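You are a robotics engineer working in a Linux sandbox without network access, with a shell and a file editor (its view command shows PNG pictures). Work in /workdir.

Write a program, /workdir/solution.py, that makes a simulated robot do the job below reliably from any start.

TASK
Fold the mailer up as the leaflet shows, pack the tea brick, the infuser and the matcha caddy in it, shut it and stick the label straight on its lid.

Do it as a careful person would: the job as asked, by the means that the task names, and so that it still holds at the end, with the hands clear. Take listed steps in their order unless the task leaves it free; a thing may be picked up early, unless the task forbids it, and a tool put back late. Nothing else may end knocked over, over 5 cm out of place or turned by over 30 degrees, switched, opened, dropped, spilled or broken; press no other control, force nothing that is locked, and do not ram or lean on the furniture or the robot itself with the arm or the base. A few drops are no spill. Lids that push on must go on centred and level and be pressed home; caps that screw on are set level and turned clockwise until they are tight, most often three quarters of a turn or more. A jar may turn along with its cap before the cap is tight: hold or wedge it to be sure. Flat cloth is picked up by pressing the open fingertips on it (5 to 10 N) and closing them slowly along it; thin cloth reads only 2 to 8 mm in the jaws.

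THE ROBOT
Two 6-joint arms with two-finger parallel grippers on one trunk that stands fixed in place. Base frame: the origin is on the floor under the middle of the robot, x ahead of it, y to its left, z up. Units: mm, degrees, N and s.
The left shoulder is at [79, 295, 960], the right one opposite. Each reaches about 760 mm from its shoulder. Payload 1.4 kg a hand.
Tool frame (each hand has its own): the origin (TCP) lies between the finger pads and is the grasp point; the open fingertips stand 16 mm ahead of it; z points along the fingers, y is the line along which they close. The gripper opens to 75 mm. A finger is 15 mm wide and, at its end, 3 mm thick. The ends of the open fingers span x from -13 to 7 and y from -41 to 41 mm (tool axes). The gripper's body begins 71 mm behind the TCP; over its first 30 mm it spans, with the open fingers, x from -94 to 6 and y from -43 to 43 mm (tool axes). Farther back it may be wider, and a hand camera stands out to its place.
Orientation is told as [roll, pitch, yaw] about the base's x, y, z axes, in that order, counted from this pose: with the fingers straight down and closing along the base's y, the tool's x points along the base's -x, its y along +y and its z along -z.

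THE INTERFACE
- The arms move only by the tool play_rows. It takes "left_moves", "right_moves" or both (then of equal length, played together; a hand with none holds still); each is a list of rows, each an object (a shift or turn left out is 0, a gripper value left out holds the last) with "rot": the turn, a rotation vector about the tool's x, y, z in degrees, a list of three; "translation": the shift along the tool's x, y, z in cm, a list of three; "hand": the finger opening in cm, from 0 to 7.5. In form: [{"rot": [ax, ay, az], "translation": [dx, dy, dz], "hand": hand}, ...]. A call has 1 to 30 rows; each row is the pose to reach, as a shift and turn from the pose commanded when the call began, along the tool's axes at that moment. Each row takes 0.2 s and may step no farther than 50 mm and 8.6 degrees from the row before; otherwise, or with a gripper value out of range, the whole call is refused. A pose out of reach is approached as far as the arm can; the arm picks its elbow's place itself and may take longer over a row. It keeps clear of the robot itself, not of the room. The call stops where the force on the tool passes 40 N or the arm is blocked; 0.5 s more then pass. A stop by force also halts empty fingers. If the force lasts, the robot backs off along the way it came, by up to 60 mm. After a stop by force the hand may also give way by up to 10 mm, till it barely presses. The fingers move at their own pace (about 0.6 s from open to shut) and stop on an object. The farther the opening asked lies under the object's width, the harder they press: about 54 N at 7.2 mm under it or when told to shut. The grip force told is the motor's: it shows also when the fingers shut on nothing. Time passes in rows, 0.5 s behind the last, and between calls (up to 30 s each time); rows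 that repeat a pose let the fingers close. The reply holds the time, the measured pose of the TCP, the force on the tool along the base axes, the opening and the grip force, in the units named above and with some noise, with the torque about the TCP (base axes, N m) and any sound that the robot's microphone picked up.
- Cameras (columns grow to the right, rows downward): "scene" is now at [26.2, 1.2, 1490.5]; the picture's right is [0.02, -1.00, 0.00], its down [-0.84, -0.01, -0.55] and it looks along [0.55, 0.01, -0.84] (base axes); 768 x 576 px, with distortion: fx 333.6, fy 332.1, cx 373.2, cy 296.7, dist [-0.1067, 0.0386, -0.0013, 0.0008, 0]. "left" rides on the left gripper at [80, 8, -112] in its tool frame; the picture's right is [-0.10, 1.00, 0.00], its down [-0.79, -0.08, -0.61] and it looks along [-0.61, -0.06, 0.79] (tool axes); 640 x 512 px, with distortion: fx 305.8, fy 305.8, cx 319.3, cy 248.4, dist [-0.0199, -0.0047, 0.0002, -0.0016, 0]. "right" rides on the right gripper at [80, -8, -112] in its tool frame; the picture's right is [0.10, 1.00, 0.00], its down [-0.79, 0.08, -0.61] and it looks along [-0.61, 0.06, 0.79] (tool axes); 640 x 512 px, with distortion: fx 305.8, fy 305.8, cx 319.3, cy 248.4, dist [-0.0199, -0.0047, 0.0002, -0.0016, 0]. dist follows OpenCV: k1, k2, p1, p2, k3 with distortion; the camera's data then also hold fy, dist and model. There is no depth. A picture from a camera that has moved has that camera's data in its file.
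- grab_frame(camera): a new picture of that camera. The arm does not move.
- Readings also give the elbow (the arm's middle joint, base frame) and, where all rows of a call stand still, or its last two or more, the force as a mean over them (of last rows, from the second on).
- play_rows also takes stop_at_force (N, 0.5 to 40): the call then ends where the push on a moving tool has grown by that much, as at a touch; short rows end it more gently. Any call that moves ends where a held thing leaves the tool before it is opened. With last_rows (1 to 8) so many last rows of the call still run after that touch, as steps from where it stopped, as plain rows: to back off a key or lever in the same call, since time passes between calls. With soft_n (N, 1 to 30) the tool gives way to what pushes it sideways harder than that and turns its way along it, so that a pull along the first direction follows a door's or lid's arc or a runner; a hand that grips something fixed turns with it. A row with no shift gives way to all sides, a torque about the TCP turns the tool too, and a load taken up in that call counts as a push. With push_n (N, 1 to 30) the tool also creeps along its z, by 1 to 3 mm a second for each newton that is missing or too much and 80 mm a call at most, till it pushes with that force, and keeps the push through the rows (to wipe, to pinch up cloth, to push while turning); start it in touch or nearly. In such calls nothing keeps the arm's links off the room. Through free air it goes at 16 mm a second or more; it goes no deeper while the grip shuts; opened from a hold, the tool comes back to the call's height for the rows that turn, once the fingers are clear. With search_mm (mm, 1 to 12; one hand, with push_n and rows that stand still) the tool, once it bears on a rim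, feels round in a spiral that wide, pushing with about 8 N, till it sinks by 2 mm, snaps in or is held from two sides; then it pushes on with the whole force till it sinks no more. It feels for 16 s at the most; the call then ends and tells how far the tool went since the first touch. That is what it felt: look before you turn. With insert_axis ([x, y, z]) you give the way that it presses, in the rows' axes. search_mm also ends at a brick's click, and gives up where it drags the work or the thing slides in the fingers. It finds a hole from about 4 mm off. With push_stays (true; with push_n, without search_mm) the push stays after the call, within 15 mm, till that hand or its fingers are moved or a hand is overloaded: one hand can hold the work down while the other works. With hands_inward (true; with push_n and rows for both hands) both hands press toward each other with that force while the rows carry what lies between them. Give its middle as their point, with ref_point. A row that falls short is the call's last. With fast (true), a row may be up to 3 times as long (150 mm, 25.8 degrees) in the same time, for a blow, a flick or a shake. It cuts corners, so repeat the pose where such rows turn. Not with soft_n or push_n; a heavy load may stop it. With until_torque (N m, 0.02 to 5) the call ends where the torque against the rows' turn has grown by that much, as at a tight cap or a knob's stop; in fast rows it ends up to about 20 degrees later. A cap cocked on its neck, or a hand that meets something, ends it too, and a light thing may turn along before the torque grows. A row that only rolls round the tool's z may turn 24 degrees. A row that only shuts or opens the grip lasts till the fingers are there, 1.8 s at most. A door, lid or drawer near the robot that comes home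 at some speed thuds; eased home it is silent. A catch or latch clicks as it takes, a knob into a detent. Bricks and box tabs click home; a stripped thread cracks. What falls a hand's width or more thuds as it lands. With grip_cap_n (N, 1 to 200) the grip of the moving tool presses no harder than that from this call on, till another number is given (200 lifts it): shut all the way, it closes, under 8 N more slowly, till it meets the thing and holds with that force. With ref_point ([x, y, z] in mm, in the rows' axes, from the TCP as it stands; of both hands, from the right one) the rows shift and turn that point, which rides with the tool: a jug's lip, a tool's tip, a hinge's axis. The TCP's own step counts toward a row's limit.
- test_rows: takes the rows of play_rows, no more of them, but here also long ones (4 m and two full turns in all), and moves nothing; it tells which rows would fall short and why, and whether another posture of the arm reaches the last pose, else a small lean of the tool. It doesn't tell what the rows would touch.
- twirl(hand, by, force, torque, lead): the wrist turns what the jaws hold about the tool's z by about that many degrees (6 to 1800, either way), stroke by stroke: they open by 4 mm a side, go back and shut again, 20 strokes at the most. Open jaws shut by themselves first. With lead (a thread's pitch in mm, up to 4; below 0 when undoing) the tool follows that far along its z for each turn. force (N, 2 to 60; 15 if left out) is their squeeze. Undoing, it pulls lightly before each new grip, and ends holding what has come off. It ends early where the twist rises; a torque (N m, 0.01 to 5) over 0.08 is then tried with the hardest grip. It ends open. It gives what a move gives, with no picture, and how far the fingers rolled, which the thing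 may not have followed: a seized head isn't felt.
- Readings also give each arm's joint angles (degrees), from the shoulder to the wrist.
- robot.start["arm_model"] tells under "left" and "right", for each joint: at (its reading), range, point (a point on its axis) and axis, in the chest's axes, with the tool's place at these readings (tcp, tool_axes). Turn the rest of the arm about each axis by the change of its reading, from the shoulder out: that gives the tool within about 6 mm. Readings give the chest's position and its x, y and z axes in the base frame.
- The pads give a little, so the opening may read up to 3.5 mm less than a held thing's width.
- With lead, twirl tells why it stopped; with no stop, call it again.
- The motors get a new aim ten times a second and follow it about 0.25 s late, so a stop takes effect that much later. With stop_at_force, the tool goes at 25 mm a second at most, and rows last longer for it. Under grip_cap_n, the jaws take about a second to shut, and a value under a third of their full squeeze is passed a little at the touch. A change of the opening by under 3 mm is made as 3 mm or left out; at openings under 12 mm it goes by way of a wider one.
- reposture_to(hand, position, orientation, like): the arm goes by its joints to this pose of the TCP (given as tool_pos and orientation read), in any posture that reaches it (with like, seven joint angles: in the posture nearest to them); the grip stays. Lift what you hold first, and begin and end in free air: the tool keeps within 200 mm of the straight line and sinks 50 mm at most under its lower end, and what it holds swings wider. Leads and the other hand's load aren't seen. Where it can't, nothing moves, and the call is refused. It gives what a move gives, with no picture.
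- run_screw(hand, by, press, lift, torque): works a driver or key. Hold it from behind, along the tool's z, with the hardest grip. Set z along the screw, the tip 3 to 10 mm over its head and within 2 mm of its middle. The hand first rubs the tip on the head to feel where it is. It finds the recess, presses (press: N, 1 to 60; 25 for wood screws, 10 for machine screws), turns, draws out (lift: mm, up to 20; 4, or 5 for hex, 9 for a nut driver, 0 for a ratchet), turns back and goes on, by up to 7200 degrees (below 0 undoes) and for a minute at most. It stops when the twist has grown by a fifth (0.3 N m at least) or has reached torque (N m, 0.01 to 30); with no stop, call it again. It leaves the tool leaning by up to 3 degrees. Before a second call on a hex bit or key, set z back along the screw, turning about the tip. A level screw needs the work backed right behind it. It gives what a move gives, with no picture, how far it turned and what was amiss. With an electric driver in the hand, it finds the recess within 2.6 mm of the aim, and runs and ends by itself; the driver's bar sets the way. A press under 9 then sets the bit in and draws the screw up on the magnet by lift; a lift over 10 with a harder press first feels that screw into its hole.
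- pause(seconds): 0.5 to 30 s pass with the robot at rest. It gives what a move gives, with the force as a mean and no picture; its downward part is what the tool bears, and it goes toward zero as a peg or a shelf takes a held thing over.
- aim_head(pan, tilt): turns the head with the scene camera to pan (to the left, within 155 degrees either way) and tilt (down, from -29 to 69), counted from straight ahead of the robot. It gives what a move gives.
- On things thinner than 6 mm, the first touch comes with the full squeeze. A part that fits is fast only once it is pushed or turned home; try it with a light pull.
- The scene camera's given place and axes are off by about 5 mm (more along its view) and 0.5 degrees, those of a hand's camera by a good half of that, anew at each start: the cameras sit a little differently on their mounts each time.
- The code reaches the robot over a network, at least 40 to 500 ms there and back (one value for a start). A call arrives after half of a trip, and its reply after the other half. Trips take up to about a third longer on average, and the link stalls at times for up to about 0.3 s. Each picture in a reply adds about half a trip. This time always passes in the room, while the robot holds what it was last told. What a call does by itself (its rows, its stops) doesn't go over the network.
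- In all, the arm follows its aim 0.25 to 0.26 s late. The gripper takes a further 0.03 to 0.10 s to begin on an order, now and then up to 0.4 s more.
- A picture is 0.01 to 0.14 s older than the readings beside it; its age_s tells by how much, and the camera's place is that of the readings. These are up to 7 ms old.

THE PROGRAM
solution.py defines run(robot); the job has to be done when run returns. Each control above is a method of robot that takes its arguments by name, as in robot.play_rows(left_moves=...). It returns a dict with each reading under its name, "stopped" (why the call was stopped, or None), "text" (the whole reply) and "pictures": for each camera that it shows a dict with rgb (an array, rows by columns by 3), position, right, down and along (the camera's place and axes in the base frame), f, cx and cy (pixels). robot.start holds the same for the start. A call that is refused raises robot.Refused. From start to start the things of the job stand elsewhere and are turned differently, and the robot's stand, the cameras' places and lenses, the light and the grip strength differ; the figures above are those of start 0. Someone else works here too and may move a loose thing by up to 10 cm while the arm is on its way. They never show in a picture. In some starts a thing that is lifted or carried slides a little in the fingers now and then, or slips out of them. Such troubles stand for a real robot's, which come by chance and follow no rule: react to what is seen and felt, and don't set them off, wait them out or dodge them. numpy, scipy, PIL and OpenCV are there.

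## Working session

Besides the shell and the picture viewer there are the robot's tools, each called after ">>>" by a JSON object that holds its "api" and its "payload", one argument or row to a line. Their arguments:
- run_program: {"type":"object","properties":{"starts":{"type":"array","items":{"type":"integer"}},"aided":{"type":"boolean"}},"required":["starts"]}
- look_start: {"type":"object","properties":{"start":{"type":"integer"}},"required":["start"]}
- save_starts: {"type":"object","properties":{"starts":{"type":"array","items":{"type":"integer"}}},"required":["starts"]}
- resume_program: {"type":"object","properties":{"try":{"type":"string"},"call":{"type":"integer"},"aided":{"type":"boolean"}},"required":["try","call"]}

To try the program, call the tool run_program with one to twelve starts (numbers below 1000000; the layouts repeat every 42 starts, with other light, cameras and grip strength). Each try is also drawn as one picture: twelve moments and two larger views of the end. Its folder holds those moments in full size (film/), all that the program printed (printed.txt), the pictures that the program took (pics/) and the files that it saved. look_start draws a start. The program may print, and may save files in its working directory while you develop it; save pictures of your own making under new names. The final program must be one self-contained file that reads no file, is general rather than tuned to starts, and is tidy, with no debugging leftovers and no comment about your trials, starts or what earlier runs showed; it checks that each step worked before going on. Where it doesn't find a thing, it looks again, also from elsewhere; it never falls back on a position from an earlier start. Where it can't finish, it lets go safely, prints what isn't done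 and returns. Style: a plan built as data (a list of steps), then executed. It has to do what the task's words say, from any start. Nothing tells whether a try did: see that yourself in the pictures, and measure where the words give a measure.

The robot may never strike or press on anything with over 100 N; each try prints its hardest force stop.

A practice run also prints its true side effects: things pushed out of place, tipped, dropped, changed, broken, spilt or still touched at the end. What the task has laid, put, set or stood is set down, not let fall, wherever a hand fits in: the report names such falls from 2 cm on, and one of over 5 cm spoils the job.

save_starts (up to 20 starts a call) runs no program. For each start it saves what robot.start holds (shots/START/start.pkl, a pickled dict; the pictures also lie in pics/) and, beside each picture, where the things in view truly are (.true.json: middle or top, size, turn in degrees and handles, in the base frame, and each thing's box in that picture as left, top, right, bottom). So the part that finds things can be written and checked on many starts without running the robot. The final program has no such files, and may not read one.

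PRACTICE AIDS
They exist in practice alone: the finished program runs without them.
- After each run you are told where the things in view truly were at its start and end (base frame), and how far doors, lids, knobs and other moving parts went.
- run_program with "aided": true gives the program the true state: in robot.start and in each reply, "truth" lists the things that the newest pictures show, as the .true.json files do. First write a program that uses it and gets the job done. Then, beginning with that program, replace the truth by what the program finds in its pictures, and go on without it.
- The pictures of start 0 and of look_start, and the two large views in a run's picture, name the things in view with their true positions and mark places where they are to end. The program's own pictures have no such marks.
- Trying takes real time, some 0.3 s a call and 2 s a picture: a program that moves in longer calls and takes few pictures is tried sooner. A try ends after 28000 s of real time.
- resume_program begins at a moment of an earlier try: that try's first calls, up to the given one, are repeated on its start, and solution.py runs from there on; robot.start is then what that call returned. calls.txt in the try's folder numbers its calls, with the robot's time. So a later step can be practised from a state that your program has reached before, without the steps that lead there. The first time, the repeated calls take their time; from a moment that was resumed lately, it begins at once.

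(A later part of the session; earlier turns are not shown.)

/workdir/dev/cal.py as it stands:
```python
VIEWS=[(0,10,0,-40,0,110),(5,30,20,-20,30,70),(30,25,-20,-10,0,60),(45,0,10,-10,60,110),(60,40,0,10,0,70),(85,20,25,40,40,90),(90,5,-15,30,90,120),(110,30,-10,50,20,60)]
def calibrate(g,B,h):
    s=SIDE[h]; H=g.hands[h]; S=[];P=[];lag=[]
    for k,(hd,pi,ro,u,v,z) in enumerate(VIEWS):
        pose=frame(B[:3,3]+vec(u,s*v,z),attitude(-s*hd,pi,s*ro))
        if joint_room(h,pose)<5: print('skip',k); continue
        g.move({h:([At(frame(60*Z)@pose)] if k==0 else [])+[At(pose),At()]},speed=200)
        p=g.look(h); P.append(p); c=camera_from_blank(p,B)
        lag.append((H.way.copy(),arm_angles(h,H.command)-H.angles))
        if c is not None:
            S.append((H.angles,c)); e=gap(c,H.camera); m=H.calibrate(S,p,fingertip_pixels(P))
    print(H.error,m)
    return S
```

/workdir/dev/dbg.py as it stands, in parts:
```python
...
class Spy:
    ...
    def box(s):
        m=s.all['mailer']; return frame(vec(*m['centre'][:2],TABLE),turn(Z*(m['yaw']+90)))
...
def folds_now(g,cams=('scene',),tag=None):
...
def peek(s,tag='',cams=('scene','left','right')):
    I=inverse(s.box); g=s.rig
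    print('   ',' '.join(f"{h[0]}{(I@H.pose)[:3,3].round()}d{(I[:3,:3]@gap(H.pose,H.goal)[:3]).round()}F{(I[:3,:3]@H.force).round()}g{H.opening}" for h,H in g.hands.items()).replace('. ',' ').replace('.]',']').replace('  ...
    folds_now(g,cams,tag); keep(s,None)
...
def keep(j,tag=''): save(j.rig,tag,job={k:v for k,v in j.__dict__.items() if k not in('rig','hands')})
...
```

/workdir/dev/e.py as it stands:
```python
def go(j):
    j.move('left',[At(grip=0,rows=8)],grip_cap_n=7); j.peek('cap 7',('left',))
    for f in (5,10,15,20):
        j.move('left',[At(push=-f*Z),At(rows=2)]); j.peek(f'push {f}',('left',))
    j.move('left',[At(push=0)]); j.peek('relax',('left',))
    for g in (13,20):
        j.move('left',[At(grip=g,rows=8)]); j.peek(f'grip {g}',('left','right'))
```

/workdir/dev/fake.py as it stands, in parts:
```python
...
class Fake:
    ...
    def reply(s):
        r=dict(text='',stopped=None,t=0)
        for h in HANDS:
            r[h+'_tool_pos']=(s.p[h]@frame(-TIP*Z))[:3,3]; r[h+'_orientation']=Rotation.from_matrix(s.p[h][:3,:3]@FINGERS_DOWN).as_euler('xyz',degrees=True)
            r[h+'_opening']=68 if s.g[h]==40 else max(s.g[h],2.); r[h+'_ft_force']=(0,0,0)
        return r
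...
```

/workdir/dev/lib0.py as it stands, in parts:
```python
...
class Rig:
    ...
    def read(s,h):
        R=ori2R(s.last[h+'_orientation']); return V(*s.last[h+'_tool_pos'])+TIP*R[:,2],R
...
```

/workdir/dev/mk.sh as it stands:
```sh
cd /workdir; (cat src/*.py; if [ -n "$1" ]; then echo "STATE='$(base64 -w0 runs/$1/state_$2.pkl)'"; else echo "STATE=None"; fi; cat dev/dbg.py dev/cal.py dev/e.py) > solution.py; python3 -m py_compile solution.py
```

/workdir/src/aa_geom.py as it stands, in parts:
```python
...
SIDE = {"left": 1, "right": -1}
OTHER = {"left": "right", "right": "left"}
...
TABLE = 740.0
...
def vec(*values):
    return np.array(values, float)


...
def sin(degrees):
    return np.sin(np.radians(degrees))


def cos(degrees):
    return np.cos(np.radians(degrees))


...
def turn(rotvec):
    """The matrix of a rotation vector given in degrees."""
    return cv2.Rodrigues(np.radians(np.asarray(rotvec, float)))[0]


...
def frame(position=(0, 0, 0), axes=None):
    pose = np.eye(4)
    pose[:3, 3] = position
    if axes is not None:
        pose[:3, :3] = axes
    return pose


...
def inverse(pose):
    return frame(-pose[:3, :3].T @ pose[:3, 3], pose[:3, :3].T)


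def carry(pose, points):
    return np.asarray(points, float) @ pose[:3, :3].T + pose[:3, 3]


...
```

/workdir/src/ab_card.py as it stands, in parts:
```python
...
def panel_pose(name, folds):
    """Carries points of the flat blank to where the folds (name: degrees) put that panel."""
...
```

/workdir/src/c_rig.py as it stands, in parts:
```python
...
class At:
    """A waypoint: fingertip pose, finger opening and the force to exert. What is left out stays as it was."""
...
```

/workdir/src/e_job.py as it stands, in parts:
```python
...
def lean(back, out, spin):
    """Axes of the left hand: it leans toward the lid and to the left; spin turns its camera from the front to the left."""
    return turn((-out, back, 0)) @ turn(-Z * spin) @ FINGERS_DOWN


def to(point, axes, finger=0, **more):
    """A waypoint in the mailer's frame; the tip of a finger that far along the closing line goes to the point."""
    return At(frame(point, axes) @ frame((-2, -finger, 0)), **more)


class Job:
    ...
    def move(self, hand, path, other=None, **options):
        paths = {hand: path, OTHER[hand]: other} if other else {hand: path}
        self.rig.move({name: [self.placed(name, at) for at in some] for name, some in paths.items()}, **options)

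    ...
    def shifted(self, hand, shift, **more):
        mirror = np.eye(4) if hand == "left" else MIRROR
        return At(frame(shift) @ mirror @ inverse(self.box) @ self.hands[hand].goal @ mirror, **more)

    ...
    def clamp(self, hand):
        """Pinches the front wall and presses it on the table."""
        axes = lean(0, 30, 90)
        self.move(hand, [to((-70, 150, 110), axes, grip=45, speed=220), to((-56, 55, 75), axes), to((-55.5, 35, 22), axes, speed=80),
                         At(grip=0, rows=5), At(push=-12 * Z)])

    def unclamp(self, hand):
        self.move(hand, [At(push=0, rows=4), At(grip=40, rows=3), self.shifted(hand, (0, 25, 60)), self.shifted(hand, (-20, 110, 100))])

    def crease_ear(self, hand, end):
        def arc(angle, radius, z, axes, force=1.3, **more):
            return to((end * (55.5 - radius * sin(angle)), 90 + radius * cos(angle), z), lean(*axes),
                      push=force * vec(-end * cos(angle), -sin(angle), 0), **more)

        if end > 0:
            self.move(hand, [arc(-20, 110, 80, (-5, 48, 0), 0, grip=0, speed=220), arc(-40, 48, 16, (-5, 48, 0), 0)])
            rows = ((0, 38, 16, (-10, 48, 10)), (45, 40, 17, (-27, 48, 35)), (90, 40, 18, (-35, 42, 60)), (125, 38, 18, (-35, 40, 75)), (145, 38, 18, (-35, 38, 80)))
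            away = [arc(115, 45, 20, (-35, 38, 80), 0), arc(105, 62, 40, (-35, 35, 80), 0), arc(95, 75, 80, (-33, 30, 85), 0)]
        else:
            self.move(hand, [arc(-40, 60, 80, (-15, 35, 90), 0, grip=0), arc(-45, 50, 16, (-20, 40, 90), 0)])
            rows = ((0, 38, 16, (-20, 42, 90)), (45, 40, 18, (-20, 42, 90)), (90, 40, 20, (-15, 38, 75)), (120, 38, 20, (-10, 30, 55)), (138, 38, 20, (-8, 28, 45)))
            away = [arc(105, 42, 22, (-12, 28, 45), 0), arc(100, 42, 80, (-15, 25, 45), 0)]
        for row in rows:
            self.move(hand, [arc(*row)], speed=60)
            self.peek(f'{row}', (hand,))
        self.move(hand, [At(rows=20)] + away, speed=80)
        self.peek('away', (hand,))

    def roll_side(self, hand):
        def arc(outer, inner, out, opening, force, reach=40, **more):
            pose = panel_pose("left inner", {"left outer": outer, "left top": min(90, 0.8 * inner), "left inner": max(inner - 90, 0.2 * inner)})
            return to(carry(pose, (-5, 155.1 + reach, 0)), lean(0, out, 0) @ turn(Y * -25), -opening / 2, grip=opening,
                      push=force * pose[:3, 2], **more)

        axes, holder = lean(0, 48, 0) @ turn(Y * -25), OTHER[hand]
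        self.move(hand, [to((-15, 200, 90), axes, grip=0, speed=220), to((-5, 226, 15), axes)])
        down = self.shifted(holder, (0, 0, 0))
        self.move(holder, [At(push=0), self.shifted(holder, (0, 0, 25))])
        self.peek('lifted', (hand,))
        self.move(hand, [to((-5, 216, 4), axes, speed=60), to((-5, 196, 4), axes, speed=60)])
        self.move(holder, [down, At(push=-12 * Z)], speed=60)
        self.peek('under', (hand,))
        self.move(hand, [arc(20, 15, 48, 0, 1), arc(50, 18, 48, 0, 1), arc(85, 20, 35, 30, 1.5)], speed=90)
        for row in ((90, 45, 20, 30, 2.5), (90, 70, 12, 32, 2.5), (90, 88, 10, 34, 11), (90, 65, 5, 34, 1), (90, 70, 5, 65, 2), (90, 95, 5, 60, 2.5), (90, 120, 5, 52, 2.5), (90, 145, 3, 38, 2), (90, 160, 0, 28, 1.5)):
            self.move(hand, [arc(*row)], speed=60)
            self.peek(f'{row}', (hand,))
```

>>> {"api": "resume_program", "payload": {
  "try": "044_start1",
  "call": 167,
  "aided": true
}}

```text
start 1: the program ran to its end; ended at 266 s after 18 calls; force stops 0; side effects: to box front is still touched; to box left side is still touched; to box left inner is still touched; picture: runs/045_start1/film.png
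truly, at the start (base frame, mm): mailer middle [392.0, -33.0, 741.0], turned -89.0 degrees; tea brick middle [466.0, 345.0, 755.0], turned -75.0 degrees; mailer inside top [396.0, -33.0, 743.0], turned -89.0 degrees; infuser middle [546.0, 365.0, 757.0], turned -79.0 degrees; matcha caddy middle [386.0, 338.0, 757.0], turned -79.0 degrees; label middle [458.0, -340.0, 815.0], turned -92.0 degrees; label feeder middle [498.0, -341.0, 777.0], turned -92.0 degrees; mailer right inner wall middle [396.0, -215.0, 741.0], turned to 0.0 degrees (shut 90.0, open 0.0); mailer right wall top middle [395.0, -185.0, 741.0], turned to 0.0 degrees (shut 90.0, open 0.0); order tray middle [470.0, 349.0, 744.0], turned -79.0 degrees; mailer right front ear middle [313.0, -149.0, 741.0], turned to -0.0 degrees (shut 90.0, open 0.0); mailer right outer wall middle [395.0, -154.0, 741.0], turned to -0.0 degrees (shut 90.0, open 0.0); mailer right back ear middle [476.0, -146.0, 741.0], turned to 0.0 degrees (shut 90.0, open 0.0); mailer front wall middle [309.0, -35.0, 741.0], turned to 0.0 degrees (shut 90.0, open 0.0)
truly, at the end (base frame, mm): mailer middle [410.0, -31.0, 741.0], turned -74.0 degrees; tea brick middle [466.0, 345.0, 755.0], turned -75.0 degrees; mailer inside top [413.0, -30.0, 743.0], turned -74.0 degrees; infuser middle [546.0, 365.0, 757.0], turned -79.0 degrees; matcha caddy middle [386.0, 338.0, 757.0], turned -79.0 degrees; label middle [458.0, -340.0, 815.0], turned -92.0 degrees; mailer left inner wall middle [388.0, 45.0, 771.0], turned to 83.2 degrees (shut 90.0, open 0.0); mailer left outer wall middle [384.0, 59.0, 769.0], turned to 89.8 degrees (shut 90.0, open 0.0); mailer left wall top middle [385.0, 55.0, 797.0], turned to 82.1 degrees (shut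 90.0, open 0.0); mailer left front ear middle [355.0, 47.0, 767.0], turned to 89.5 degrees (shut 90.0, open 0.0); mailer left back ear middle [418.0, 65.0, 770.0], turned to 89.7 degrees (shut 90.0, open 0.0); mailer front wall middle [357.0, -46.0, 769.0], turned to 91.0 degrees (shut 90.0, open 0.0); mailer right front ear middle [382.0, -157.0, 768.0], turned to -13.2 degrees (shut 90.0, open 0.0); mailer right outer wall middle [443.0, -148.0, 742.0], turned to 0.1 degrees (shut 90.0, open 0.0); mailer left lid wing middle [442.0, 84.0, 851.0], turned to 11.5 degrees (shut 90.0, open 0.0); mailer back wall middle [466.0, -15.0, 769.0], turned to 83.5 degrees (shut 90.0, open 0.0)
truly, parts that move: mailer right inner wall turns from 90 (shut) to 0 (open) degrees: 0 at the start, 0 to 0.7 on the way, 0.7 at the end; mailer right wall top turns from 90 (shut) to 0 (open) degrees: 0 at the start, -0.7 to 0 on the way, -0.7 at the end; mailer right front ear turns from 90 (shut) to 0 (open) degrees: -0 at the start, -13.3 to -0 on the way, -13.2 at the end; mailer right outer wall turns from 90 (shut) to 0 (open) degrees: -0 at the start, -0 to 0.1 on the way, 0.1 at the end; mailer right back ear turns from 90 (shut) to 0 (open) degrees: 0 at the start, -15.2 to 0 on the way, -15.2 at the end; mailer front wall turns from 90 (shut) to 0 (open) degrees: 0 at the start, 0 to 91 on the way, 91 at the end; mailer left front ear turns from 90 (shut) to 0 (open) degrees: 85.9 at the start, 85.9 to 90.1 on the way, 89.5 at the end; mailer left back ear turns from 90 (shut) to 0 (open) degrees: 87.7 at the start, 87.7 to 90.4 on the way, 89.7 at the end
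```

```bash
cd /workdir && sh dev/l 22 | sed 's/ r\[.*//'
```

```text
== runs/045_start1
    l[-2 83 23]d[ 2 -2 3]F[-2 3 3]g19.0
169 cap 7 f=91 b=84 lfe=90 lbe=90 lo=89 lt=85 li=79 lw=12 rfe=-13 (409, -31, 741, 16, 0)
    l[-3 83 23]d[ 0 -3 2]F[-1 2 7]g19.0
171 push 5 f=91 b=84 lfe=90 lbe=90 lo=89 lt=85 li=80 lw=12 rfe=-13 (409, -31, 741, 16, 0)
    l[-4 83 22]d[-1 -3 1]F[ 1 1 12]g18.9
173 push 10 f=91 b=84 lfe=90 lbe=90 lo=89 lt=85 li=80 lw=12 rfe=-13 (409, -31, 741, 16, 0)
    l[-5 84 20]d[-2 -1 -0]F[ 1 -2 15]g19.0
175 push 15 f=91 b=84 lfe=90 lbe=90 lo=89 lt=85 li=80 lw=12 rfe=-13 (409, -31, 741, 16, 0)
    l[-7 84 17]d[-3 -1 -3]F[-0 -0 18]g19.2
177 push 20 f=91 b=84 lfe=90 lbe=90 lo=89 lt=85 li=80 lw=12 rfe=-13 (409, -31, 741, 16, 0)
    l[-2 82 22]d[ 1 -4 2]F[-2 2 2]g19.0
179 relax f=91 b=84 lfe=90 lbe=90 lo=90 lt=83 li=82 lw=12 rfe=-13 (409, -31, 741, 16, 0)
    l[-2 82 22]d[ 1 -4 2]F[-1 2 2]g19.0
182 grip 13 f=91 b=84 lfe=90 lbe=90 lo=90 lt=82 li=83 lw=12 rfe=-13 (409, -31, 741, 16, 0)
    l[-2 82 22]d[ 1 -4 2]F[0 2 1]g19.0
185 grip 20 f=91 b=84 lfe=90 lbe=90 lo=90 lt=82 li=83 lw=12 rfe=-13 (410, -31, 741, 16, 0)
```

```bash
cd /workdir && sh dev/mk.sh 044_start1 176
```

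```text
(no output)
```

>>> {"api": "resume_program", "payload": {
  "try": "044_start1",
  "call": 176,
  "aided": true
}}

```text
start 1: the program ran to its end; ended at 273 s after 18 calls; force stops 0; side effects: to box front is still touched; to box left side is still touched; to box left inner is still touched; picture: runs/046_start1/film.png
truly, at the start (base frame, mm): mailer middle [392.0, -33.0, 741.0], turned -89.0 degrees; tea brick middle [466.0, 345.0, 755.0], turned -75.0 degrees; mailer inside top [396.0, -33.0, 743.0], turned -89.0 degrees; infuser middle [546.0, 365.0, 757.0], turned -79.0 degrees; matcha caddy middle [386.0, 338.0, 757.0], turned -79.0 degrees; label middle [458.0, -340.0, 815.0], turned -92.0 degrees; label feeder middle [498.0, -341.0, 777.0], turned -92.0 degrees; mailer right inner wall middle [396.0, -215.0, 741.0], turned to 0.0 degrees (shut 90.0, open 0.0); mailer right wall top middle [395.0, -185.0, 741.0], turned to 0.0 degrees (shut 90.0, open 0.0); order tray middle [470.0, 349.0, 744.0], turned -79.0 degrees; mailer right front ear middle [313.0, -149.0, 741.0], turned to -0.0 degrees (shut 90.0, open 0.0); mailer right outer wall middle [395.0, -154.0, 741.0], turned to -0.0 degrees (shut 90.0, open 0.0); mailer right back ear middle [476.0, -146.0, 741.0], turned to 0.0 degrees (shut 90.0, open 0.0); mailer front wall middle [309.0, -35.0, 741.0], turned to 0.0 degrees (shut 90.0, open 0.0)
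truly, at the end (base frame, mm): mailer middle [410.0, -32.0, 741.0], turned -74.0 degrees; tea brick middle [466.0, 345.0, 755.0], turned -75.0 degrees; mailer inside top [414.0, -31.0, 743.0], turned -74.0 degrees; infuser middle [546.0, 365.0, 757.0], turned -79.0 degrees; matcha caddy middle [386.0, 338.0, 757.0], turned -79.0 degrees; label middle [458.0, -340.0, 815.0], turned -92.0 degrees; mailer left inner wall middle [388.0, 46.0, 773.0], turned to 97.4 degrees (shut 90.0, open 0.0); mailer left outer wall middle [384.0, 59.0, 769.0], turned to 88.7 degrees (shut 90.0, open 0.0); mailer left wall top middle [385.0, 56.0, 798.0], turned to 67.4 degrees (shut 90.0, open 0.0); mailer left front ear middle [356.0, 47.0, 767.0], turned to 89.4 degrees (shut 90.0, open 0.0); mailer left back ear middle [418.0, 64.0, 770.0], turned to 89.3 degrees (shut 90.0, open 0.0); mailer front wall middle [357.0, -47.0, 769.0], turned to 91.0 degrees (shut 90.0, open 0.0); mailer right front ear middle [382.0, -157.0, 768.0], turned to -13.2 degrees (shut 90.0, open 0.0); mailer left lid wing middle [443.0, 83.0, 851.0], turned to 11.5 degrees (shut 90.0, open 0.0); mailer right outer wall middle [443.0, -148.0, 742.0], turned to 0.1 degrees (shut 90.0, open 0.0); mailer back wall middle [466.0, -16.0, 769.0], turned to 83.4 degrees (shut 90.0, open 0.0)
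truly, parts that move: mailer right inner wall turns from 90 (shut) to 0 (open) degrees: 0 at the start, 0 to 0 on the way, 0 at the end; mailer right wall top turns from 90 (shut) to 0 (open) degrees: 0 at the start, 0 to 0 on the way, 0 at the end; mailer right front ear turns from 90 (shut) to 0 (open) degrees: -0 at the start, -13.3 to -0 on the way, -13.2 at the end; mailer right outer wall turns from 90 (shut) to 0 (open) degrees: -0 at the start, -0 to 0.1 on the way, 0.1 at the end; mailer right back ear turns from 90 (shut) to 0 (open) degrees: 0 at the start, 0 to 0 on the way, 0 at the end; mailer front wall turns from 90 (shut) to 0 (open) degrees: 0 at the start, 0 to 91 on the way, 91 at the end; mailer left inner wall turns from 90 (shut) to 0 (open) degrees: 78.8 at the start, 78.8 to 112 on the way, 97.4 at the end; mailer left outer wall turns from 90 (shut) to 0 (open) degrees: 89.2 at the start, 88.7 to 90.5 on the way, 88.7 at the end
```

```bash
cd /workdir && sh dev/l 22 | sed 's/ r\[.*//'
```

```text
== runs/046_start1
    l[-1 87 24]d[2 2 3]F[ 0 -0 4]g8.7
178 cap 7 f=91 b=83 lfe=90 lbe=90 lo=90 lt=68 li=112 lw=12 rfe=-13 (410, -32, 741, 16, 0)
    l[-2 86 23]d[1 1 2]F[-1 4 8]g8.7
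180 push 5 f=91 b=83 lfe=90 lbe=90 lo=90 lt=68 li=112 lw=12 rfe=-13 (410, -32, 741, 16, 0)
    l[-3 87 22]d[-0 1 1]F[-1 4 12]g8.7
182 push 10 f=91 b=83 lfe=90 lbe=90 lo=90 lt=68 li=112 lw=12 rfe=-13 (410, -32, 741, 16, 0)
    l[-5 87 20]d[-2 2 0]F[-0 1 16]g8.7
184 push 15 f=91 b=83 lfe=90 lbe=90 lo=90 lt=68 li=112 lw=12 rfe=-13 (410, -32, 741, 16, 0)
    l[-6 89 19]d[-3 3 -1]F[-1 0 20]g8.7
186 push 20 f=91 b=83 lfe=90 lbe=90 lo=90 lt=68 li=112 lw=12 rfe=-13 (410, -32, 741, 16, 0)
    l[-1 86 24]d[2 1 4]F[ 1 -3 6]g8.7
188 relax f=91 b=83 lfe=90 lbe=90 lo=90 lt=68 li=112 lw=12 rfe=-13 (410, -32, 741, 16, 0)
    l[-1 85 24]d[ 2 -1 4]F[ 1 -2 4]g11.7
191 grip 13 f=91 b=83 lfe=90 lbe=90 lo=90 lt=69 li=107 lw=12 rfe=-13 (410, -32, 741, 16, 0)
    l[-1 82 24]d[ 3 -3 4]F[1 0 2]g19.9
194 grip 20 f=91 b=83 lfe=89 lbe=89 lo=89 lt=67 li=97 lw=12 rfe=-13 (410, -32, 741, 16, 0)
```

```bash
cd /workdir && python3 - <<'E'
s=open('src/e_job.py').read()
s=s.replace("((90, 45, 20, 30, 2.5), (90, 70, 12, 32, 2.5), (90, 88, 10, 34, 11), (90, 65, 5, 34, 1), (90, 70, 5, 65, 2), (90, 95, 5, 60, 2.5),","((90, 40, 20, 70, 2.5), (90, 70, 15, 70, 2.5), (90, 95, 10, 60, 2.5),")
s+='''
    def right_back(self, hand):
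        axes = lean(0, 50, 0)
        self.move(hand, [to((10, 165, 80), axes, grip=0, speed=220), to((90, 150, 70), axes), to((85, 72, 62), axes),
                         to((55, 72, 62), axes, push=-1.5 * X, speed=50), At(rows=2)])
        self.peek('righted', (hand,))
        self.move(hand, [to((75, 72, 62), axes, push=0, speed=60), to((75, 160, 70), axes)])
'''
open('src/e_job.py','w').write(s)
E
cat > dev/e.py <<'E'
def go(j):
    j.right_back('left'); j.roll_side('left')
    for g in (20,0):
        j.move('left',[At(grip=g,rows=5)]); j.peek(f'grip {g}',('left','right'))
    j.move('left',[At(rows=25)]); j.peek('held',('left',))
    for g in (10,13,20):
        j.move('left',[At(grip=g,rows=8)]); j.peek(f'grip {g}',('left','right'))
E
sh dev/mk.sh 040_start1 139
```

```text
(no output)
```

>>> {"api": "resume_program", "payload": {
  "try": "040_start1",
  "call": 139,
  "aided": true
}}

```text
start 1: the program ran to its end; ended at 268 s after 39 calls; force stops 0; side effects: to box front is still touched; to box left inner is still touched; picture: runs/047_start1/film.png
truly, at the start (base frame, mm): mailer middle [392.0, -33.0, 741.0], turned -89.0 degrees; tea brick middle [466.0, 345.0, 755.0], turned -75.0 degrees; mailer inside top [396.0, -33.0, 743.0], turned -89.0 degrees; infuser middle [546.0, 365.0, 757.0], turned -79.0 degrees; matcha caddy middle [386.0, 338.0, 757.0], turned -79.0 degrees; label middle [458.0, -340.0, 815.0], turned -92.0 degrees; label feeder middle [498.0, -341.0, 777.0], turned -92.0 degrees; mailer right inner wall middle [396.0, -215.0, 741.0], turned to 0.0 degrees (shut 90.0, open 0.0); mailer right wall top middle [395.0, -185.0, 741.0], turned to 0.0 degrees (shut 90.0, open 0.0); order tray middle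 [470.0, 349.0, 744.0], turned -79.0 degrees; mailer right front ear middle [313.0, -149.0, 741.0], turned to -0.0 degrees (shut 90.0, open 0.0); mailer right outer wall middle [395.0, -154.0, 741.0], turned to -0.0 degrees (shut 90.0, open 0.0); mailer right back ear middle [476.0, -146.0, 741.0], turned to 0.0 degrees (shut 90.0, open 0.0); mailer front wall middle [309.0, -35.0, 741.0], turned to 0.0 degrees (shut 90.0, open 0.0)
truly, at the end (base frame, mm): mailer middle [410.0, -31.0, 742.0], turned -74.0 degrees; tea brick middle [466.0, 345.0, 755.0], turned -75.0 degrees; mailer inside top [414.0, -30.0, 743.0], turned -74.0 degrees; infuser middle [546.0, 365.0, 757.0], turned -79.0 degrees; matcha caddy middle [386.0, 338.0, 757.0], turned -79.0 degrees; label middle [458.0, -340.0, 815.0], turned -92.0 degrees; mailer left inner wall middle [388.0, 48.0, 773.0], turned to 97.7 degrees (shut 90.0, open 0.0); mailer left outer wall middle [385.0, 59.0, 769.0], turned to 88.9 degrees (shut 90.0, open 0.0); mailer left wall top middle [385.0, 57.0, 798.0], turned to 70.2 degrees (shut 90.0, open 0.0); mailer left front ear middle [356.0, 47.0, 767.0], turned to 89.5 degrees (shut 90.0, open 0.0); mailer left back ear middle [418.0, 65.0, 770.0], turned to 89.4 degrees (shut 90.0, open 0.0); mailer front wall middle [357.0, -46.0, 769.0], turned to 91.1 degrees (shut 90.0, open 0.0); mailer right front ear middle [383.0, -157.0, 768.0], turned to -13.2 degrees (shut 90.0, open 0.0); mailer left lid wing middle [441.0, 84.0, 851.0], turned to 9.1 degrees (shut 90.0, open 0.0); mailer right outer wall middle [443.0, -147.0, 742.0], turned to 0.3 degrees (shut 90.0, open 0.0); mailer back wall middle [466.0, -15.0, 769.0], turned to 85.2 degrees (shut 90.0, open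 0.0)
truly, parts that move: mailer right inner wall turns from 90 (shut) to 0 (open) degrees: 0 at the start, 0 to 0 on the way, 0 at the end; mailer right wall top turns from 90 (shut) to 0 (open) degrees: 0 at the start, -0.7 to 0 on the way, -0.7 at the end; mailer right front ear turns from 90 (shut) to 0 (open) degrees: -0 at the start, -13.3 to -0 on the way, -13.2 at the end; mailer right outer wall turns from 90 (shut) to 0 (open) degrees: -0 at the start, -0 to 0.3 on the way, 0.3 at the end; mailer right back ear turns from 90 (shut) to 0 (open) degrees: 0 at the start, -15.2 to 0 on the way, -15.2 at the end; mailer front wall turns from 90 (shut) to 0 (open) degrees: 0 at the start, 0 to 91.9 on the way, 91.1 at the end; mailer left front ear turns from 90 (shut) to 0 (open) degrees: 85.9 at the start, 85.9 to 91.4 on the way, 89.5 at the end; mailer left back ear turns from 90 (shut) to 0 (open) degrees: 87.7 at the start, 87.7 to 91.1 on the way, 89.4 at the end
```

```bash
cd /workdir && sh dev/l | grep -v "^    l"
```

```text
== runs/047_start1
141 righted f=92 b=92 lfe=86 lbe=88 lw=12 rfe=-13 (413, -28, 743, 16, 2)
145 lifted f=80 b=85 lfe=86 rfe=-13 rbe=-15 (408, -31, 753, 16, 12)
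148 under f=91 b=84 lfe=86 lbe=88 lo=4 rfe=-13 rbe=-15 (410, -31, 742, 16, 0)
151 (90, 40, 20, 70, 2.5) f=91 b=84 lfe=90 lbe=90 lo=90 lt=29 li=14 lw=12 rfe=-13 (410, -31, 741, 16, 0)
153 (90, 70, 15, 70, 2.5) f=91 b=84 lfe=90 lbe=90 lo=90 lt=55 li=14 lw=12 rfe=-13 (410, -31, 741, 16, 0)
155 (90, 95, 10, 60, 2.5) f=91 b=84 lfe=89 lbe=89 lo=85 lt=90 li=12 lw=12 rfe=-13 (410, -31, 741, 16, 0)
157 (90, 120, 5, 52, 2.5) f=91 b=84 lfe=89 lbe=89 lo=87 lt=88 li=39 lw=11 rfe=-13 (410, -31, 741, 16, 0)
159 (90, 145, 3, 38, 2) f=91 b=85 lfe=89 lbe=90 lo=88 lt=94 li=51 lw=10 rfe=-13 (410, -31, 741, 16, 0)
161 (90, 160, 0, 28, 1.5) f=91 b=85 lfe=89 lbe=90 lo=89 lt=95 li=58 lw=10 rfe=-13 (410, -31, 741, 16, 0)
164 grip 20 f=91 b=86 lfe=90 lbe=90 lo=89 lt=96 li=64 lw=9 rfe=-13 (410, -31, 741, 16, 0)
167 grip 0 f=91 b=86 lfe=91 lbe=91 lo=90 lt=74 li=95 lw=9 rfe=-13 (410, -31, 741, 16, 0)
169 held f=91 b=86 lfe=90 lbe=90 lo=90 lt=69 li=111 lw=9 rfe=-13 (410, -31, 741, 16, 0)
172 grip 10 f=91 b=86 lfe=90 lbe=90 lo=90 lt=69 li=110 lw=9 rfe=-13 (410, -31, 741, 16, 0)
175 grip 13 f=91 b=86 lfe=90 lbe=89 lo=90 lt=70 li=104 lw=9 rfe=-13 (410, -31, 741, 16, 0)
178 grip 20 f=91 b=85 lfe=90 lbe=89 lo=89 lt=70 li=98 lw=9 rfe=-13 (410, -31, 742, 16, 0)
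```

```bash
cd /workdir && cat >> dev/dbg.py <<'E'
def tab(j,tag,h='left'):
    f=folds_now(j.rig,(h,)); H=j.hands[h]; keep(j,None); I=inverse(j.box)
    print(j.rig.robot.n,tag,[f[k] for k in ('front','back',h+' outer',h+' top',h+' inner')],'tab',carry(panel_pose(h+' inner',f),(0,211*SIDE[h],1.4))[1:],'hand',(I@H.pose)[:3,3],I[:3,:3]@H.force,H.opening,j.rig.reply[h+'_gripper_force'])
E
cat > dev/e.py <<'E'
def go(j):
    axes=lean(0,0,0)@turn(Y*-25)
    tab(j,'start')
    for z,f in ((18,3),(14,5),(10,7),(6,9),(6,12),(14,0),(22,-2),(28,-2),(34,-2),(40,-2),(46,-2),(52,-2)):
        j.move('left',[to((-5,87,z),axes,push=-f*Z,rows=6)]); tab(j,(z,f))
E
sh dev/mk.sh 047_start1 172
```

```text
(no output)
```

>>> {"api": "resume_program", "payload": {
  "try": "047_start1",
  "call": 172,
  "aided": true
}}

```text
start 1: the program ran to its end; ended at 287 s after 25 calls; force stops 0; side effects: to box front is still touched; to box left side is still touched; to box left inner is still touched; picture: runs/048_start1/film.png
truly, at the start (base frame, mm): mailer middle [392.0, -33.0, 741.0], turned -89.0 degrees; tea brick middle [466.0, 345.0, 755.0], turned -75.0 degrees; mailer inside top [396.0, -33.0, 743.0], turned -89.0 degrees; infuser middle [546.0, 365.0, 757.0], turned -79.0 degrees; matcha caddy middle [386.0, 338.0, 757.0], turned -79.0 degrees; label middle [458.0, -340.0, 815.0], turned -92.0 degrees; label feeder middle [498.0, -341.0, 777.0], turned -92.0 degrees; mailer right inner wall middle [396.0, -215.0, 741.0], turned to 0.0 degrees (shut 90.0, open 0.0); mailer right wall top middle [395.0, -185.0, 741.0], turned to 0.0 degrees (shut 90.0, open 0.0); order tray middle [470.0, 349.0, 744.0], turned -79.0 degrees; mailer right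 front ear middle [313.0, -149.0, 741.0], turned to -0.0 degrees (shut 90.0, open 0.0); mailer right outer wall middle [395.0, -154.0, 741.0], turned to -0.0 degrees (shut 90.0, open 0.0); mailer right back ear middle [476.0, -146.0, 741.0], turned to 0.0 degrees (shut 90.0, open 0.0); mailer front wall middle [309.0, -35.0, 741.0], turned to 0.0 degrees (shut 90.0, open 0.0)
truly, at the end (base frame, mm): mailer middle [410.0, -30.0, 742.0], turned -74.0 degrees; tea brick middle [466.0, 345.0, 755.0], turned -75.0 degrees; mailer inside top [414.0, -29.0, 744.0], turned -74.0 degrees; infuser middle [546.0, 365.0, 757.0], turned -79.0 degrees; matcha caddy middle [386.0, 338.0, 757.0], turned -79.0 degrees; label middle [458.0, -340.0, 815.0], turned -92.0 degrees; mailer left wall top middle [385.0, 56.0, 798.0], turned to 80.8 degrees (shut 90.0, open 0.0); mailer left inner wall middle [386.0, 53.0, 771.0], turned to 99.5 degrees (shut 90.0, open 0.0); mailer left outer wall middle [385.0, 60.0, 770.0], turned to 89.7 degrees (shut 90.0, open 0.0); mailer left front ear middle [356.0, 48.0, 767.0], turned to 89.5 degrees (shut 90.0, open 0.0); mailer front wall middle [357.0, -45.0, 769.0], turned to 91.4 degrees (shut 90.0, open 0.0); mailer left back ear middle [416.0, 65.0, 769.0], turned to 89.5 degrees (shut 90.0, open 0.0); mailer right front ear middle [383.0, -156.0, 768.0], turned to -13.2 degrees (shut 90.0, open 0.0); mailer left lid wing middle [436.0, 83.0, 853.0], turned to 8.0 degrees (shut 90.0, open 0.0); mailer right outer wall middle [443.0, -147.0, 742.0], turned to 0.3 degrees (shut 90.0, open 0.0); mailer back wall middle [464.0, -15.0, 771.0], turned to 88.4 degrees (shut 90.0, open 0.0)
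truly, parts that move: mailer right inner wall turns from 90 (shut) to 0 (open) degrees: 0 at the start, 0 to 0 on the way, 0 at the end; mailer right wall top turns from 90 (shut) to 0 (open) degrees: 0 at the start, -0.7 to 0 on the way, -0.7 at the end; mailer right front ear turns from 90 (shut) to 0 (open) degrees: -0 at the start, -13.3 to -0 on the way, -13.2 at the end; mailer right outer wall turns from 90 (shut) to 0 (open) degrees: -0 at the start, -0 to 0.3 on the way, 0.3 at the end; mailer right back ear turns from 90 (shut) to 0 (open) degrees: 0 at the start, -15.2 to 0 on the way, -15.2 at the end; mailer front wall turns from 90 (shut) to 0 (open) degrees: 0 at the start, 0 to 91.9 on the way, 91.4 at the end; mailer left front ear turns from 90 (shut) to 0 (open) degrees: 85.9 at the start, 85.9 to 91.4 on the way, 89.5 at the end; mailer left back ear turns from 90 (shut) to 0 (open) degrees: 87.7 at the start, 87.7 to 91.1 on the way, 89.5 at the end
```

```bash
cd /workdir && sh dev/l
```

```text
== runs/048_start1
173 start [91.1, 85.6, 90.4, 68.7, 109.6] tab [85.3  2.9] hand [-0.3 86.6 24.8] [-1.   1.6 -0.2] 10.0 5.1
175 (18, 3) [91.1, 85.6, 90.2, 68.9, 109.6] tab [85.5  2.9] hand [-1.6 86.6 21.8] [ 1.2 -1.9  6.2] 10.0 4.7
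   NOTE 176 ['heard: click, click']
177 (14, 5) [91.1, 86.0, 89.7, 80.2, 100.1] tab [86.9  1.7] hand [-2.1 88.  14.8] [0.2 0.1 5.2] 9.5 2.2
179 (10, 7) [91.1, 87.8, 89.6, 81.2, 99.2] tab [87.   1.6] hand [-5.5 88.7  5.1] [-0.6  1.4  5.1] 9.5 2.2
181 (6, 9) [91.0, 87.8, 89.7, 81.2, 99.2] tab [87.   1.6] hand [-6.1 88.4  3.3] [-1.6  1.1  9.3] 9.5 2.2
183 (6, 12) [91.0, 87.8, 89.7, 81.2, 99.2] tab [87.   1.6] hand [-6.5 89.3  2.3] [-0.8  0.3 11.8] 9.5 2.0
185 (14, 0) [91.4, 87.8, 89.7, 81.2, 99.2] tab [87.   1.6] hand [-2.8 88.5  8.9] [ 0.  -1.4 -5.7] 9.5 2.1
187 (22, -2) [91.4, 87.9, 89.7, 81.1, 99.3] tab [87.   1.6] hand [-4.1 87.8 17.6] [ 0.5 -1.  -7.3] 9.5 2.3
189 (28, -2) [91.4, 88.0, 89.7, 81.0, 99.4] tab [87.   1.6] hand [-4.5 87.9 24.6] [-0.3 -1.2 -6.5] 9.5 2.6
191 (34, -2) [91.4, 88.1, 89.7, 80.9, 99.4] tab [86.9  1.6] hand [-5.1 87.8 29.8] [-0.5  1.2 -6.6] 9.5 3.3
193 (40, -2) [91.4, 88.2, 89.7, 80.9, 99.5] tab [87.   1.6] hand [-5.2 88.3 35.3] [ 1.  -0.6 -7.1] 9.5 2.7
195 (46, -2) [91.4, 88.3, 89.7, 80.9, 99.5] tab [87.   1.6] hand [-5.5 88.1 40.9] [ 0.3 -0.6 -8.1] 9.7 3.3
197 (52, -2) [91.4, 88.4, 89.7, 80.8, 99.5] tab [86.9  1.6] hand [-5.7 88.5 46.3] [ 0.1 -0.2 -7.7] 9.7 3.1
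```

```bash
cd /workdir && python3 - <<'E'
s=open('src/e_job.py').read()
s=s[:s.index("    def crease_ear(")]
s+='''    def carry_to(self, hand, target):
        """Slides the mailer, by its clamped front wall."""
        there = target @ inverse(self.box) @ self.hands[hand].goal
        self.rig.move({hand: [At(push=0), At(frame(9 * Z) @ self.hands[hand].goal), At(frame(9 * Z) @ there), At(there, rows=2),
                              At(push=-12 * Z)]}, speed=80)
        self.box = target
        self.sight()

    def crease_ear(self, hand, end):
        def arc(angle, radius, z, axes, force=1.3, **more):
            return to((end * (55.5 - radius * sin(angle)), 90 + radius * cos(angle), z), lean(*axes),
                      push=force * vec(-end * cos(angle), -sin(angle), 0), **more)

        if end > 0:
            near = [arc(-20, 110, 80, (-5, 48, 0), 0, grip=0, speed=220), arc(-40, 48, 16, (-5, 48, 0), 0, speed=150)]
            rows = ((0, 38, 16, (-10, 48, 10)), (45, 40, 17, (-27, 48, 35)), (90, 40, 18, (-35, 42, 60)), (125, 38, 18, (-35, 40, 75)), (145, 38, 18, (-35, 38, 80)))
            away = [arc(115, 45, 20, (-35, 38, 80), 0), arc(105, 62, 40, (-35, 35, 80), 0), arc(95, 75, 80, (-33, 30, 85), 0)]
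        else:
            near = [arc(-40, 60, 80, (-15, 35, 90), 0, grip=0, speed=150), arc(-45, 50, 16, (-20, 40, 90), 0, speed=150)]
            rows = ((0, 38, 16, (-20, 42, 90)), (45, 40, 18, (-20, 42, 90)), (90, 40, 20, (-15, 38, 75)), (120, 38, 20, (-10, 30, 55)), (138, 38, 20, (-8, 28, 45)))
            away = [arc(105, 42, 22, (-12, 28, 45), 0), arc(100, 42, 80, (-15, 25, 45), 0)]
        self.move(hand, near + [arc(*row) for row in rows] + [At(rows=20)], speed=60)
        self.peek('ear', (hand,))
        self.move(hand, away, speed=80)

    def roll_side(self, hand):
        def arc(outer, inner, out, opening, force, reach=40, **more):
            pose = panel_pose("left inner", {"left outer": outer, "left top": min(90, 0.8 * inner), "left inner": max(inner - 90, 0.2 * inner)})
            return to(carry(pose, (-5, 155.1 + reach, 0)), lean(0, out, 0) @ turn(Y * -25), -opening / 2, grip=opening,
                      push=force * pose[:3, 2], **more)

        axes, holder = lean(0, 48, 0) @ turn(Y * -25), OTHER[hand]
        down = self.shifted(holder, (0, 0, 0))
        self.move(hand, [to((-15, 200, 90), axes, grip=0, speed=220), to((-5, 232, 45), axes)])
        self.move(hand, [At(), to((-5, 226, 24), axes)], [At(push=0), self.shifted(holder, (0, 0, 55), speed=100)])
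        self.peek('lifted', (hand,))
        self.move(hand, [to((-5, 199, 22), axes), arc(10, 10, 48, 0, 0.5), At()], [At(), down, At(push=-12 * Z)], speed=60)
        self.peek('under', (hand,))
        self.move(hand, [arc(*row) for row in ((25, 15, 48, 0, 1), (50, 18, 48, 0, 1), (85, 20, 35, 40, 1.5), (90, 40, 20, 70, 2.5), (90, 70, 15, 70, 2.5), (90, 95, 10, 60, 2.5),
                                               (90, 120, 5, 52, 2.5), (90, 145, 3, 38, 2), (90, 157, 0, 31, 1.5))], speed=60)
        self.peek('rolled', (hand,))
        axes = lean(0, 0, 0) @ turn(Y * -25)
        self.move(hand, [At(grip=0, rows=6)])
        self.move(hand, [to((-5, 89, 26), axes, push=0, rows=3), At(rows=5)])
        tab(self, 'pinched', hand)
        self.move(hand, [At(grip=10, rows=4)])
        tab(self, 'loose', hand)
        self.move(hand, [to((-5, 88, 10), axes, push=-8 * Z, rows=10), At(rows=3)])
        tab(self, 'slid', hand)
        self.move(hand, [to((-5, 89, 14), axes, push=0), At(grip=30, rows=2), to((-15, 89, 72), axes), At(grip=0, rows=2)])
        tab(self, 'free', hand)
        self.move(hand, [to((-5, 88, 58), axes, speed=40), At(push=-14 * Z), At(rows=3)])
        tab(self, 'pressed', hand)
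        self.move(hand, [At(push=0), to((-15, 100, 90), axes)])
        tab(self, 'done', hand)

    def side(self, hand, target):
        self.clamp(OTHER[hand])
        self.carry_to(OTHER[hand], target)
        self.peek('carried', (hand,))
        self.crease_ear(hand, 1)
        self.crease_ear(hand, -1)
        self.roll_side(hand)
        self.unclamp(OTHER[hand])
'''
s=s.replace("self.move(hand, [At(push=0, rows=4), At(grip=40, rows=3),","self.move(hand, [At(push=0, rows=4), At(grip=40, rows=3),")
open('src/e_job.py','w').write(s)
E
cat >> dev/dbg.py <<'E'
def _sight(s):
    s.folds=folds_now(s.rig,('left','right'),tag='sight'); s.box=s.rig.robot.box()
Job.sight=_sight
def spot(x,y,yaw): return frame((x,y,TABLE),turn(Z*yaw))
E
cat > dev/e.py <<'E'
def go(j):
    j.side('left',spot(420,-28,10)); j.locate(); keep(j,'left')
    j.side('right',spot(420,50,-10)); j.locate(); keep(j,'right'); j.peek()
E
sh dev/mk.sh 038_start1 111
```

```text
(no output)
```

>>> {"api": "resume_program", "payload": {
  "try": "038_start1",
  "call": 111,
  "aided": true
}}

```text
start 1: the program ran to its end; ended at 335 s after 75 calls; force stops 0; side effects: none; picture: runs/049_start1/film.png
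truly, at the start (base frame, mm): mailer middle [392.0, -33.0, 741.0], turned -89.0 degrees; tea brick middle [466.0, 345.0, 755.0], turned -75.0 degrees; mailer inside top [396.0, -33.0, 743.0], turned -89.0 degrees; infuser middle [546.0, 365.0, 757.0], turned -79.0 degrees; matcha caddy middle [386.0, 338.0, 757.0], turned -79.0 degrees; label middle [458.0, -340.0, 815.0], turned -92.0 degrees; label feeder middle [498.0, -341.0, 777.0], turned -92.0 degrees; mailer right inner wall middle [396.0, -215.0, 741.0], turned to 0.0 degrees (shut 90.0, open 0.0); mailer right wall top middle [395.0, -185.0, 741.0], turned to 0.0 degrees (shut 90.0, open 0.0); order tray middle [470.0, 349.0, 744.0], turned -79.0 degrees; mailer right front ear middle [313.0, -149.0, 741.0], turned to -0.0 degrees (shut 90.0, open 0.0); mailer right outer wall middle [395.0, -154.0, 741.0], turned to -0.0 degrees (shut 90.0, open 0.0); mailer right back ear middle [476.0, -146.0, 741.0], turned to 0.0 degrees (shut 90.0, open 0.0); mailer front wall middle [309.0, -35.0, 741.0], turned to 0.0 degrees (shut 90.0, open 0.0)
truly, at the end (base frame, mm): mailer middle [418.0, 53.0, 741.0], turned -100.0 degrees; tea brick middle [466.0, 345.0, 755.0], turned -75.0 degrees; mailer inside top [422.0, 53.0, 743.0], turned -100.0 degrees; infuser middle [546.0, 365.0, 757.0], turned -79.0 degrees; matcha caddy middle [386.0, 338.0, 757.0], turned -79.0 degrees; label middle [458.0, -340.0, 815.0], turned -92.0 degrees; label feeder middle [498.0, -341.0, 777.0], turned -92.0 degrees; order tray middle [470.0, 349.0, 744.0], turned -79.0 degrees; mailer left wall top middle [439.0, 181.0, 786.0], turned to 38.8 degrees (shut 90.0, open 0.0); mailer left inner wall middle [435.0, 158.0, 802.0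], turned to 65.3 degrees (shut 90.0, open 0.0); mailer left outer wall middle [436.0, 163.0, 762.0], turned to 48.6 degrees (shut 90.0, open 0.0); mailer left front ear middle [401.0, 149.0, 769.0], turned to 85.3 degrees (shut 90.0, open 0.0); mailer left lid wing middle [498.0, 143.0, 851.0], turned to 11.5 degrees (shut 90.0, open 0.0); mailer right wall top middle [397.0, -74.0, 787.0], turned to 38.5 degrees (shut 90.0, open 0.0); mailer left back ear middle [467.0, 138.0, 770.0], turned to 86.4 degrees (shut 90.0, open 0.0); mailer right lid wing middle [468.0, -59.0, 851.0], turned to 0.0 degrees (shut 90.0, open 0.0)
truly, parts that move: mailer right inner wall turns from 90 (shut) to 0 (open) degrees: 0 at the start, 0 to 112.5 on the way, 65.8 at the end; mailer right wall top turns from 90 (shut) to 0 (open) degrees: 0 at the start, -0.8 to 73.4 on the way, 38.5 at the end; mailer right front ear turns from 90 (shut) to 0 (open) degrees: -0 at the start, -13.3 to 140.6 on the way, 84.5 at the end; mailer right outer wall turns from 90 (shut) to 0 (open) degrees: -0 at the start, -0 to 90.1 on the way, 50.1 at the end; mailer right back ear turns from 90 (shut) to 0 (open) degrees: 0 at the start, -15.3 to 152.8 on the way, 87.9 at the end; mailer front wall turns from 90 (shut) to 0 (open) degrees: 0 at the start, 0 to 90.4 on the way, 87.6 at the end; mailer left inner wall turns from 90 (shut) to 0 (open) degrees: 0 at the start, 0 to 112.8 on the way, 65.3 at the end; mailer left lid wing turns from 90 (shut) to 0 (open) degrees: 11.6 at the start, 11.5 to 11.6 on the way, 11.5 at the end
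```

```bash
cd /workdir && sh dev/l | grep -v "^    l"
```

```text
== runs/049_start1
115 sight f=90 b=86 lfe=-13 rfe=-13 rbe=-15 (417, -28, 742, 10, 0)
116 carried f=90 b=86 lfe=-13 rfe=-13 rbe=-15 (417, -28, 742, 10, 0)
119 ear f=90 b=80 lfe=-13 lbe=151 lw=12 rfe=-13 (418, -28, 742, 10, 0)
123 ear f=90 b=80 lfe=147 lbe=87 rfe=-13 (418, -28, 742, 10, 0)
127 lifted f=63 b=80 lfe=85 rfe=-13 rbe=-15 (412, -29, 771, 10, 27)
129 under f=90 b=80 lfe=85 lbe=87 lo=10 lt=6 li=5 rfe=-13 (420, -31, 742, 9, 0)
131 rolled f=90 b=81 lfe=89 lbe=89 lo=88 lt=74 li=79 lw=12 rfe=-13 (420, -30, 741, 9, 0)
134 pinched [90.3, 82.3, 90.1, 67.9, 112.1] tab [87.  3.] hand [ 0.6 86.8 26.9] [ 2.8 -5.6 -3.6] 8.3 53.8
136 loose [90.3, 82.3, 90.1, 66.7, 112.8] tab [86.6  3.2] hand [ 0.1 86.8 26.8] [ 2.  -4.1 -2.9] 9.4 1.8
138 slid [90.3, 82.4, 90.0, 69.2, 110.8] tab [86.9  2.9] hand [-6.6 87.7  3.7] [-0.2  0.3  5.8] 9.4 1.7
140 free [90.4, 82.3, 50.4, 39.0, 65.5] tab [77.8 74.3] hand [-12.9  88.8  73.2] [ 0.9  0.6 -2.5] 0.0 37.5
142 pressed [90.3, 82.7, 49.6, 44.7, 74.9] tab [73.5 60.5] hand [-8.2 86.6 57.6] [-1.6  1.  13.9] 0.0 37.9
144 done [90.4, 83.0, 48.7, 39.0, 65.5] tab [80.  74.7] hand [-16.  100.1  90.3] [ 0.9 -2.9  0.2] 0.0 37.5
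147 locate f=88 b=83 lt=39 li=66 lw=12 rfe=-13 (420, -30, 741, 9, 0)
SAVED 147 left t=260 real=206
151 sight f=90 b=82 lfe=86 lbe=86 lo=49 lt=39 li=65 lw=12 rfe=-13 (420, 50, 742, -10, 0)
152 carried f=90 b=82 lfe=86 lbe=86 lo=49 lt=39 li=65 lw=12 rfe=-13 (420, 50, 742, -10, 0)
155 ear f=90 b=81 lfe=86 lo=49 li=65 rfe=-13 rbe=153 (420, 51, 742, -10, 0)
159 ear f=90 b=81 lfe=86 lbe=86 lo=49 lt=39 li=65 rfe=140 rbe=88 (420, 51, 742, -10, 0)
163 lifted f=62 b=52 lfe=85 lbe=86 lo=49 lt=39 li=65 rfe=81 (411, 53, 769, -10, 28)
165 under f=90 b=80 lfe=87 lbe=86 lo=49 lt=39 li=65 rfe=81 ro=9 rt=5 ri=5 (418, 54, 742, -9, 0)
167 rolled f=90 b=81 lfe=86 lbe=86 lo=49 lt=39 li=65 rfe=89 rbe=89 ro=88 rt=73 ri=78 (418, 53, 741, -9, 0)
170 pinched [90.4, np.float64(82.43390568461649), 90.0, 68.3, 111.8] tab [-87.1   3. ] hand [  1.5 -87.6  25.7] [ 3.1  5.4 -2.3] 8.3 54.2
172 loose [90.2, np.float64(82.43390568461649), 90.1, 67.0, 112.5] tab [-86.5   3.1] hand [  2.1 -87.2  25.8] [ 2.3  3.2 -1.6] 9.4 2.2
174 slid [90.2, np.float64(82.43390568461649), 90.0, 68.5, 111.4] tab [-86.9   3. ] hand [ -3.5 -88.1   4.4] [-0.   1.3  6.6] 9.4 2.2
176 free [90.3, np.float64(82.43390568461649), 50.3, 39.0, 67.4] tab [-77.2  72.6] hand [-12.1 -91.6  69.9] [ 1.  -0.2 -2. ] 0.0 37.4
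178 pressed [90.2, np.float64(82.43390568461649), 51.2, 44.4, 75.0] tab [-72.   60.2] hand [ -8.6 -88.6  57.9] [-2.5 -1.8 15.6] 0.0 37.5
180 done [90.3, np.float64(82.9946874847424), 50.1, 38.5, 65.8] tab [-78.3  74.5] hand [ -15.1 -100.1   90.6] [ 2.2  4.8 -1. ] 0.0 37.8
183 locate f=88 b=83 lfe=85 lbe=86 lo=49 lt=39 li=65 lw=12 rt=38 (418, 53, 741, -10, 0)
SAVED 183 right t=334 real=396
186  f=88 b=83 lfe=85 lbe=86 lo=49 lt=39 li=65 lw=12 rt=38 (418, 53, 741, -10, 0)
```

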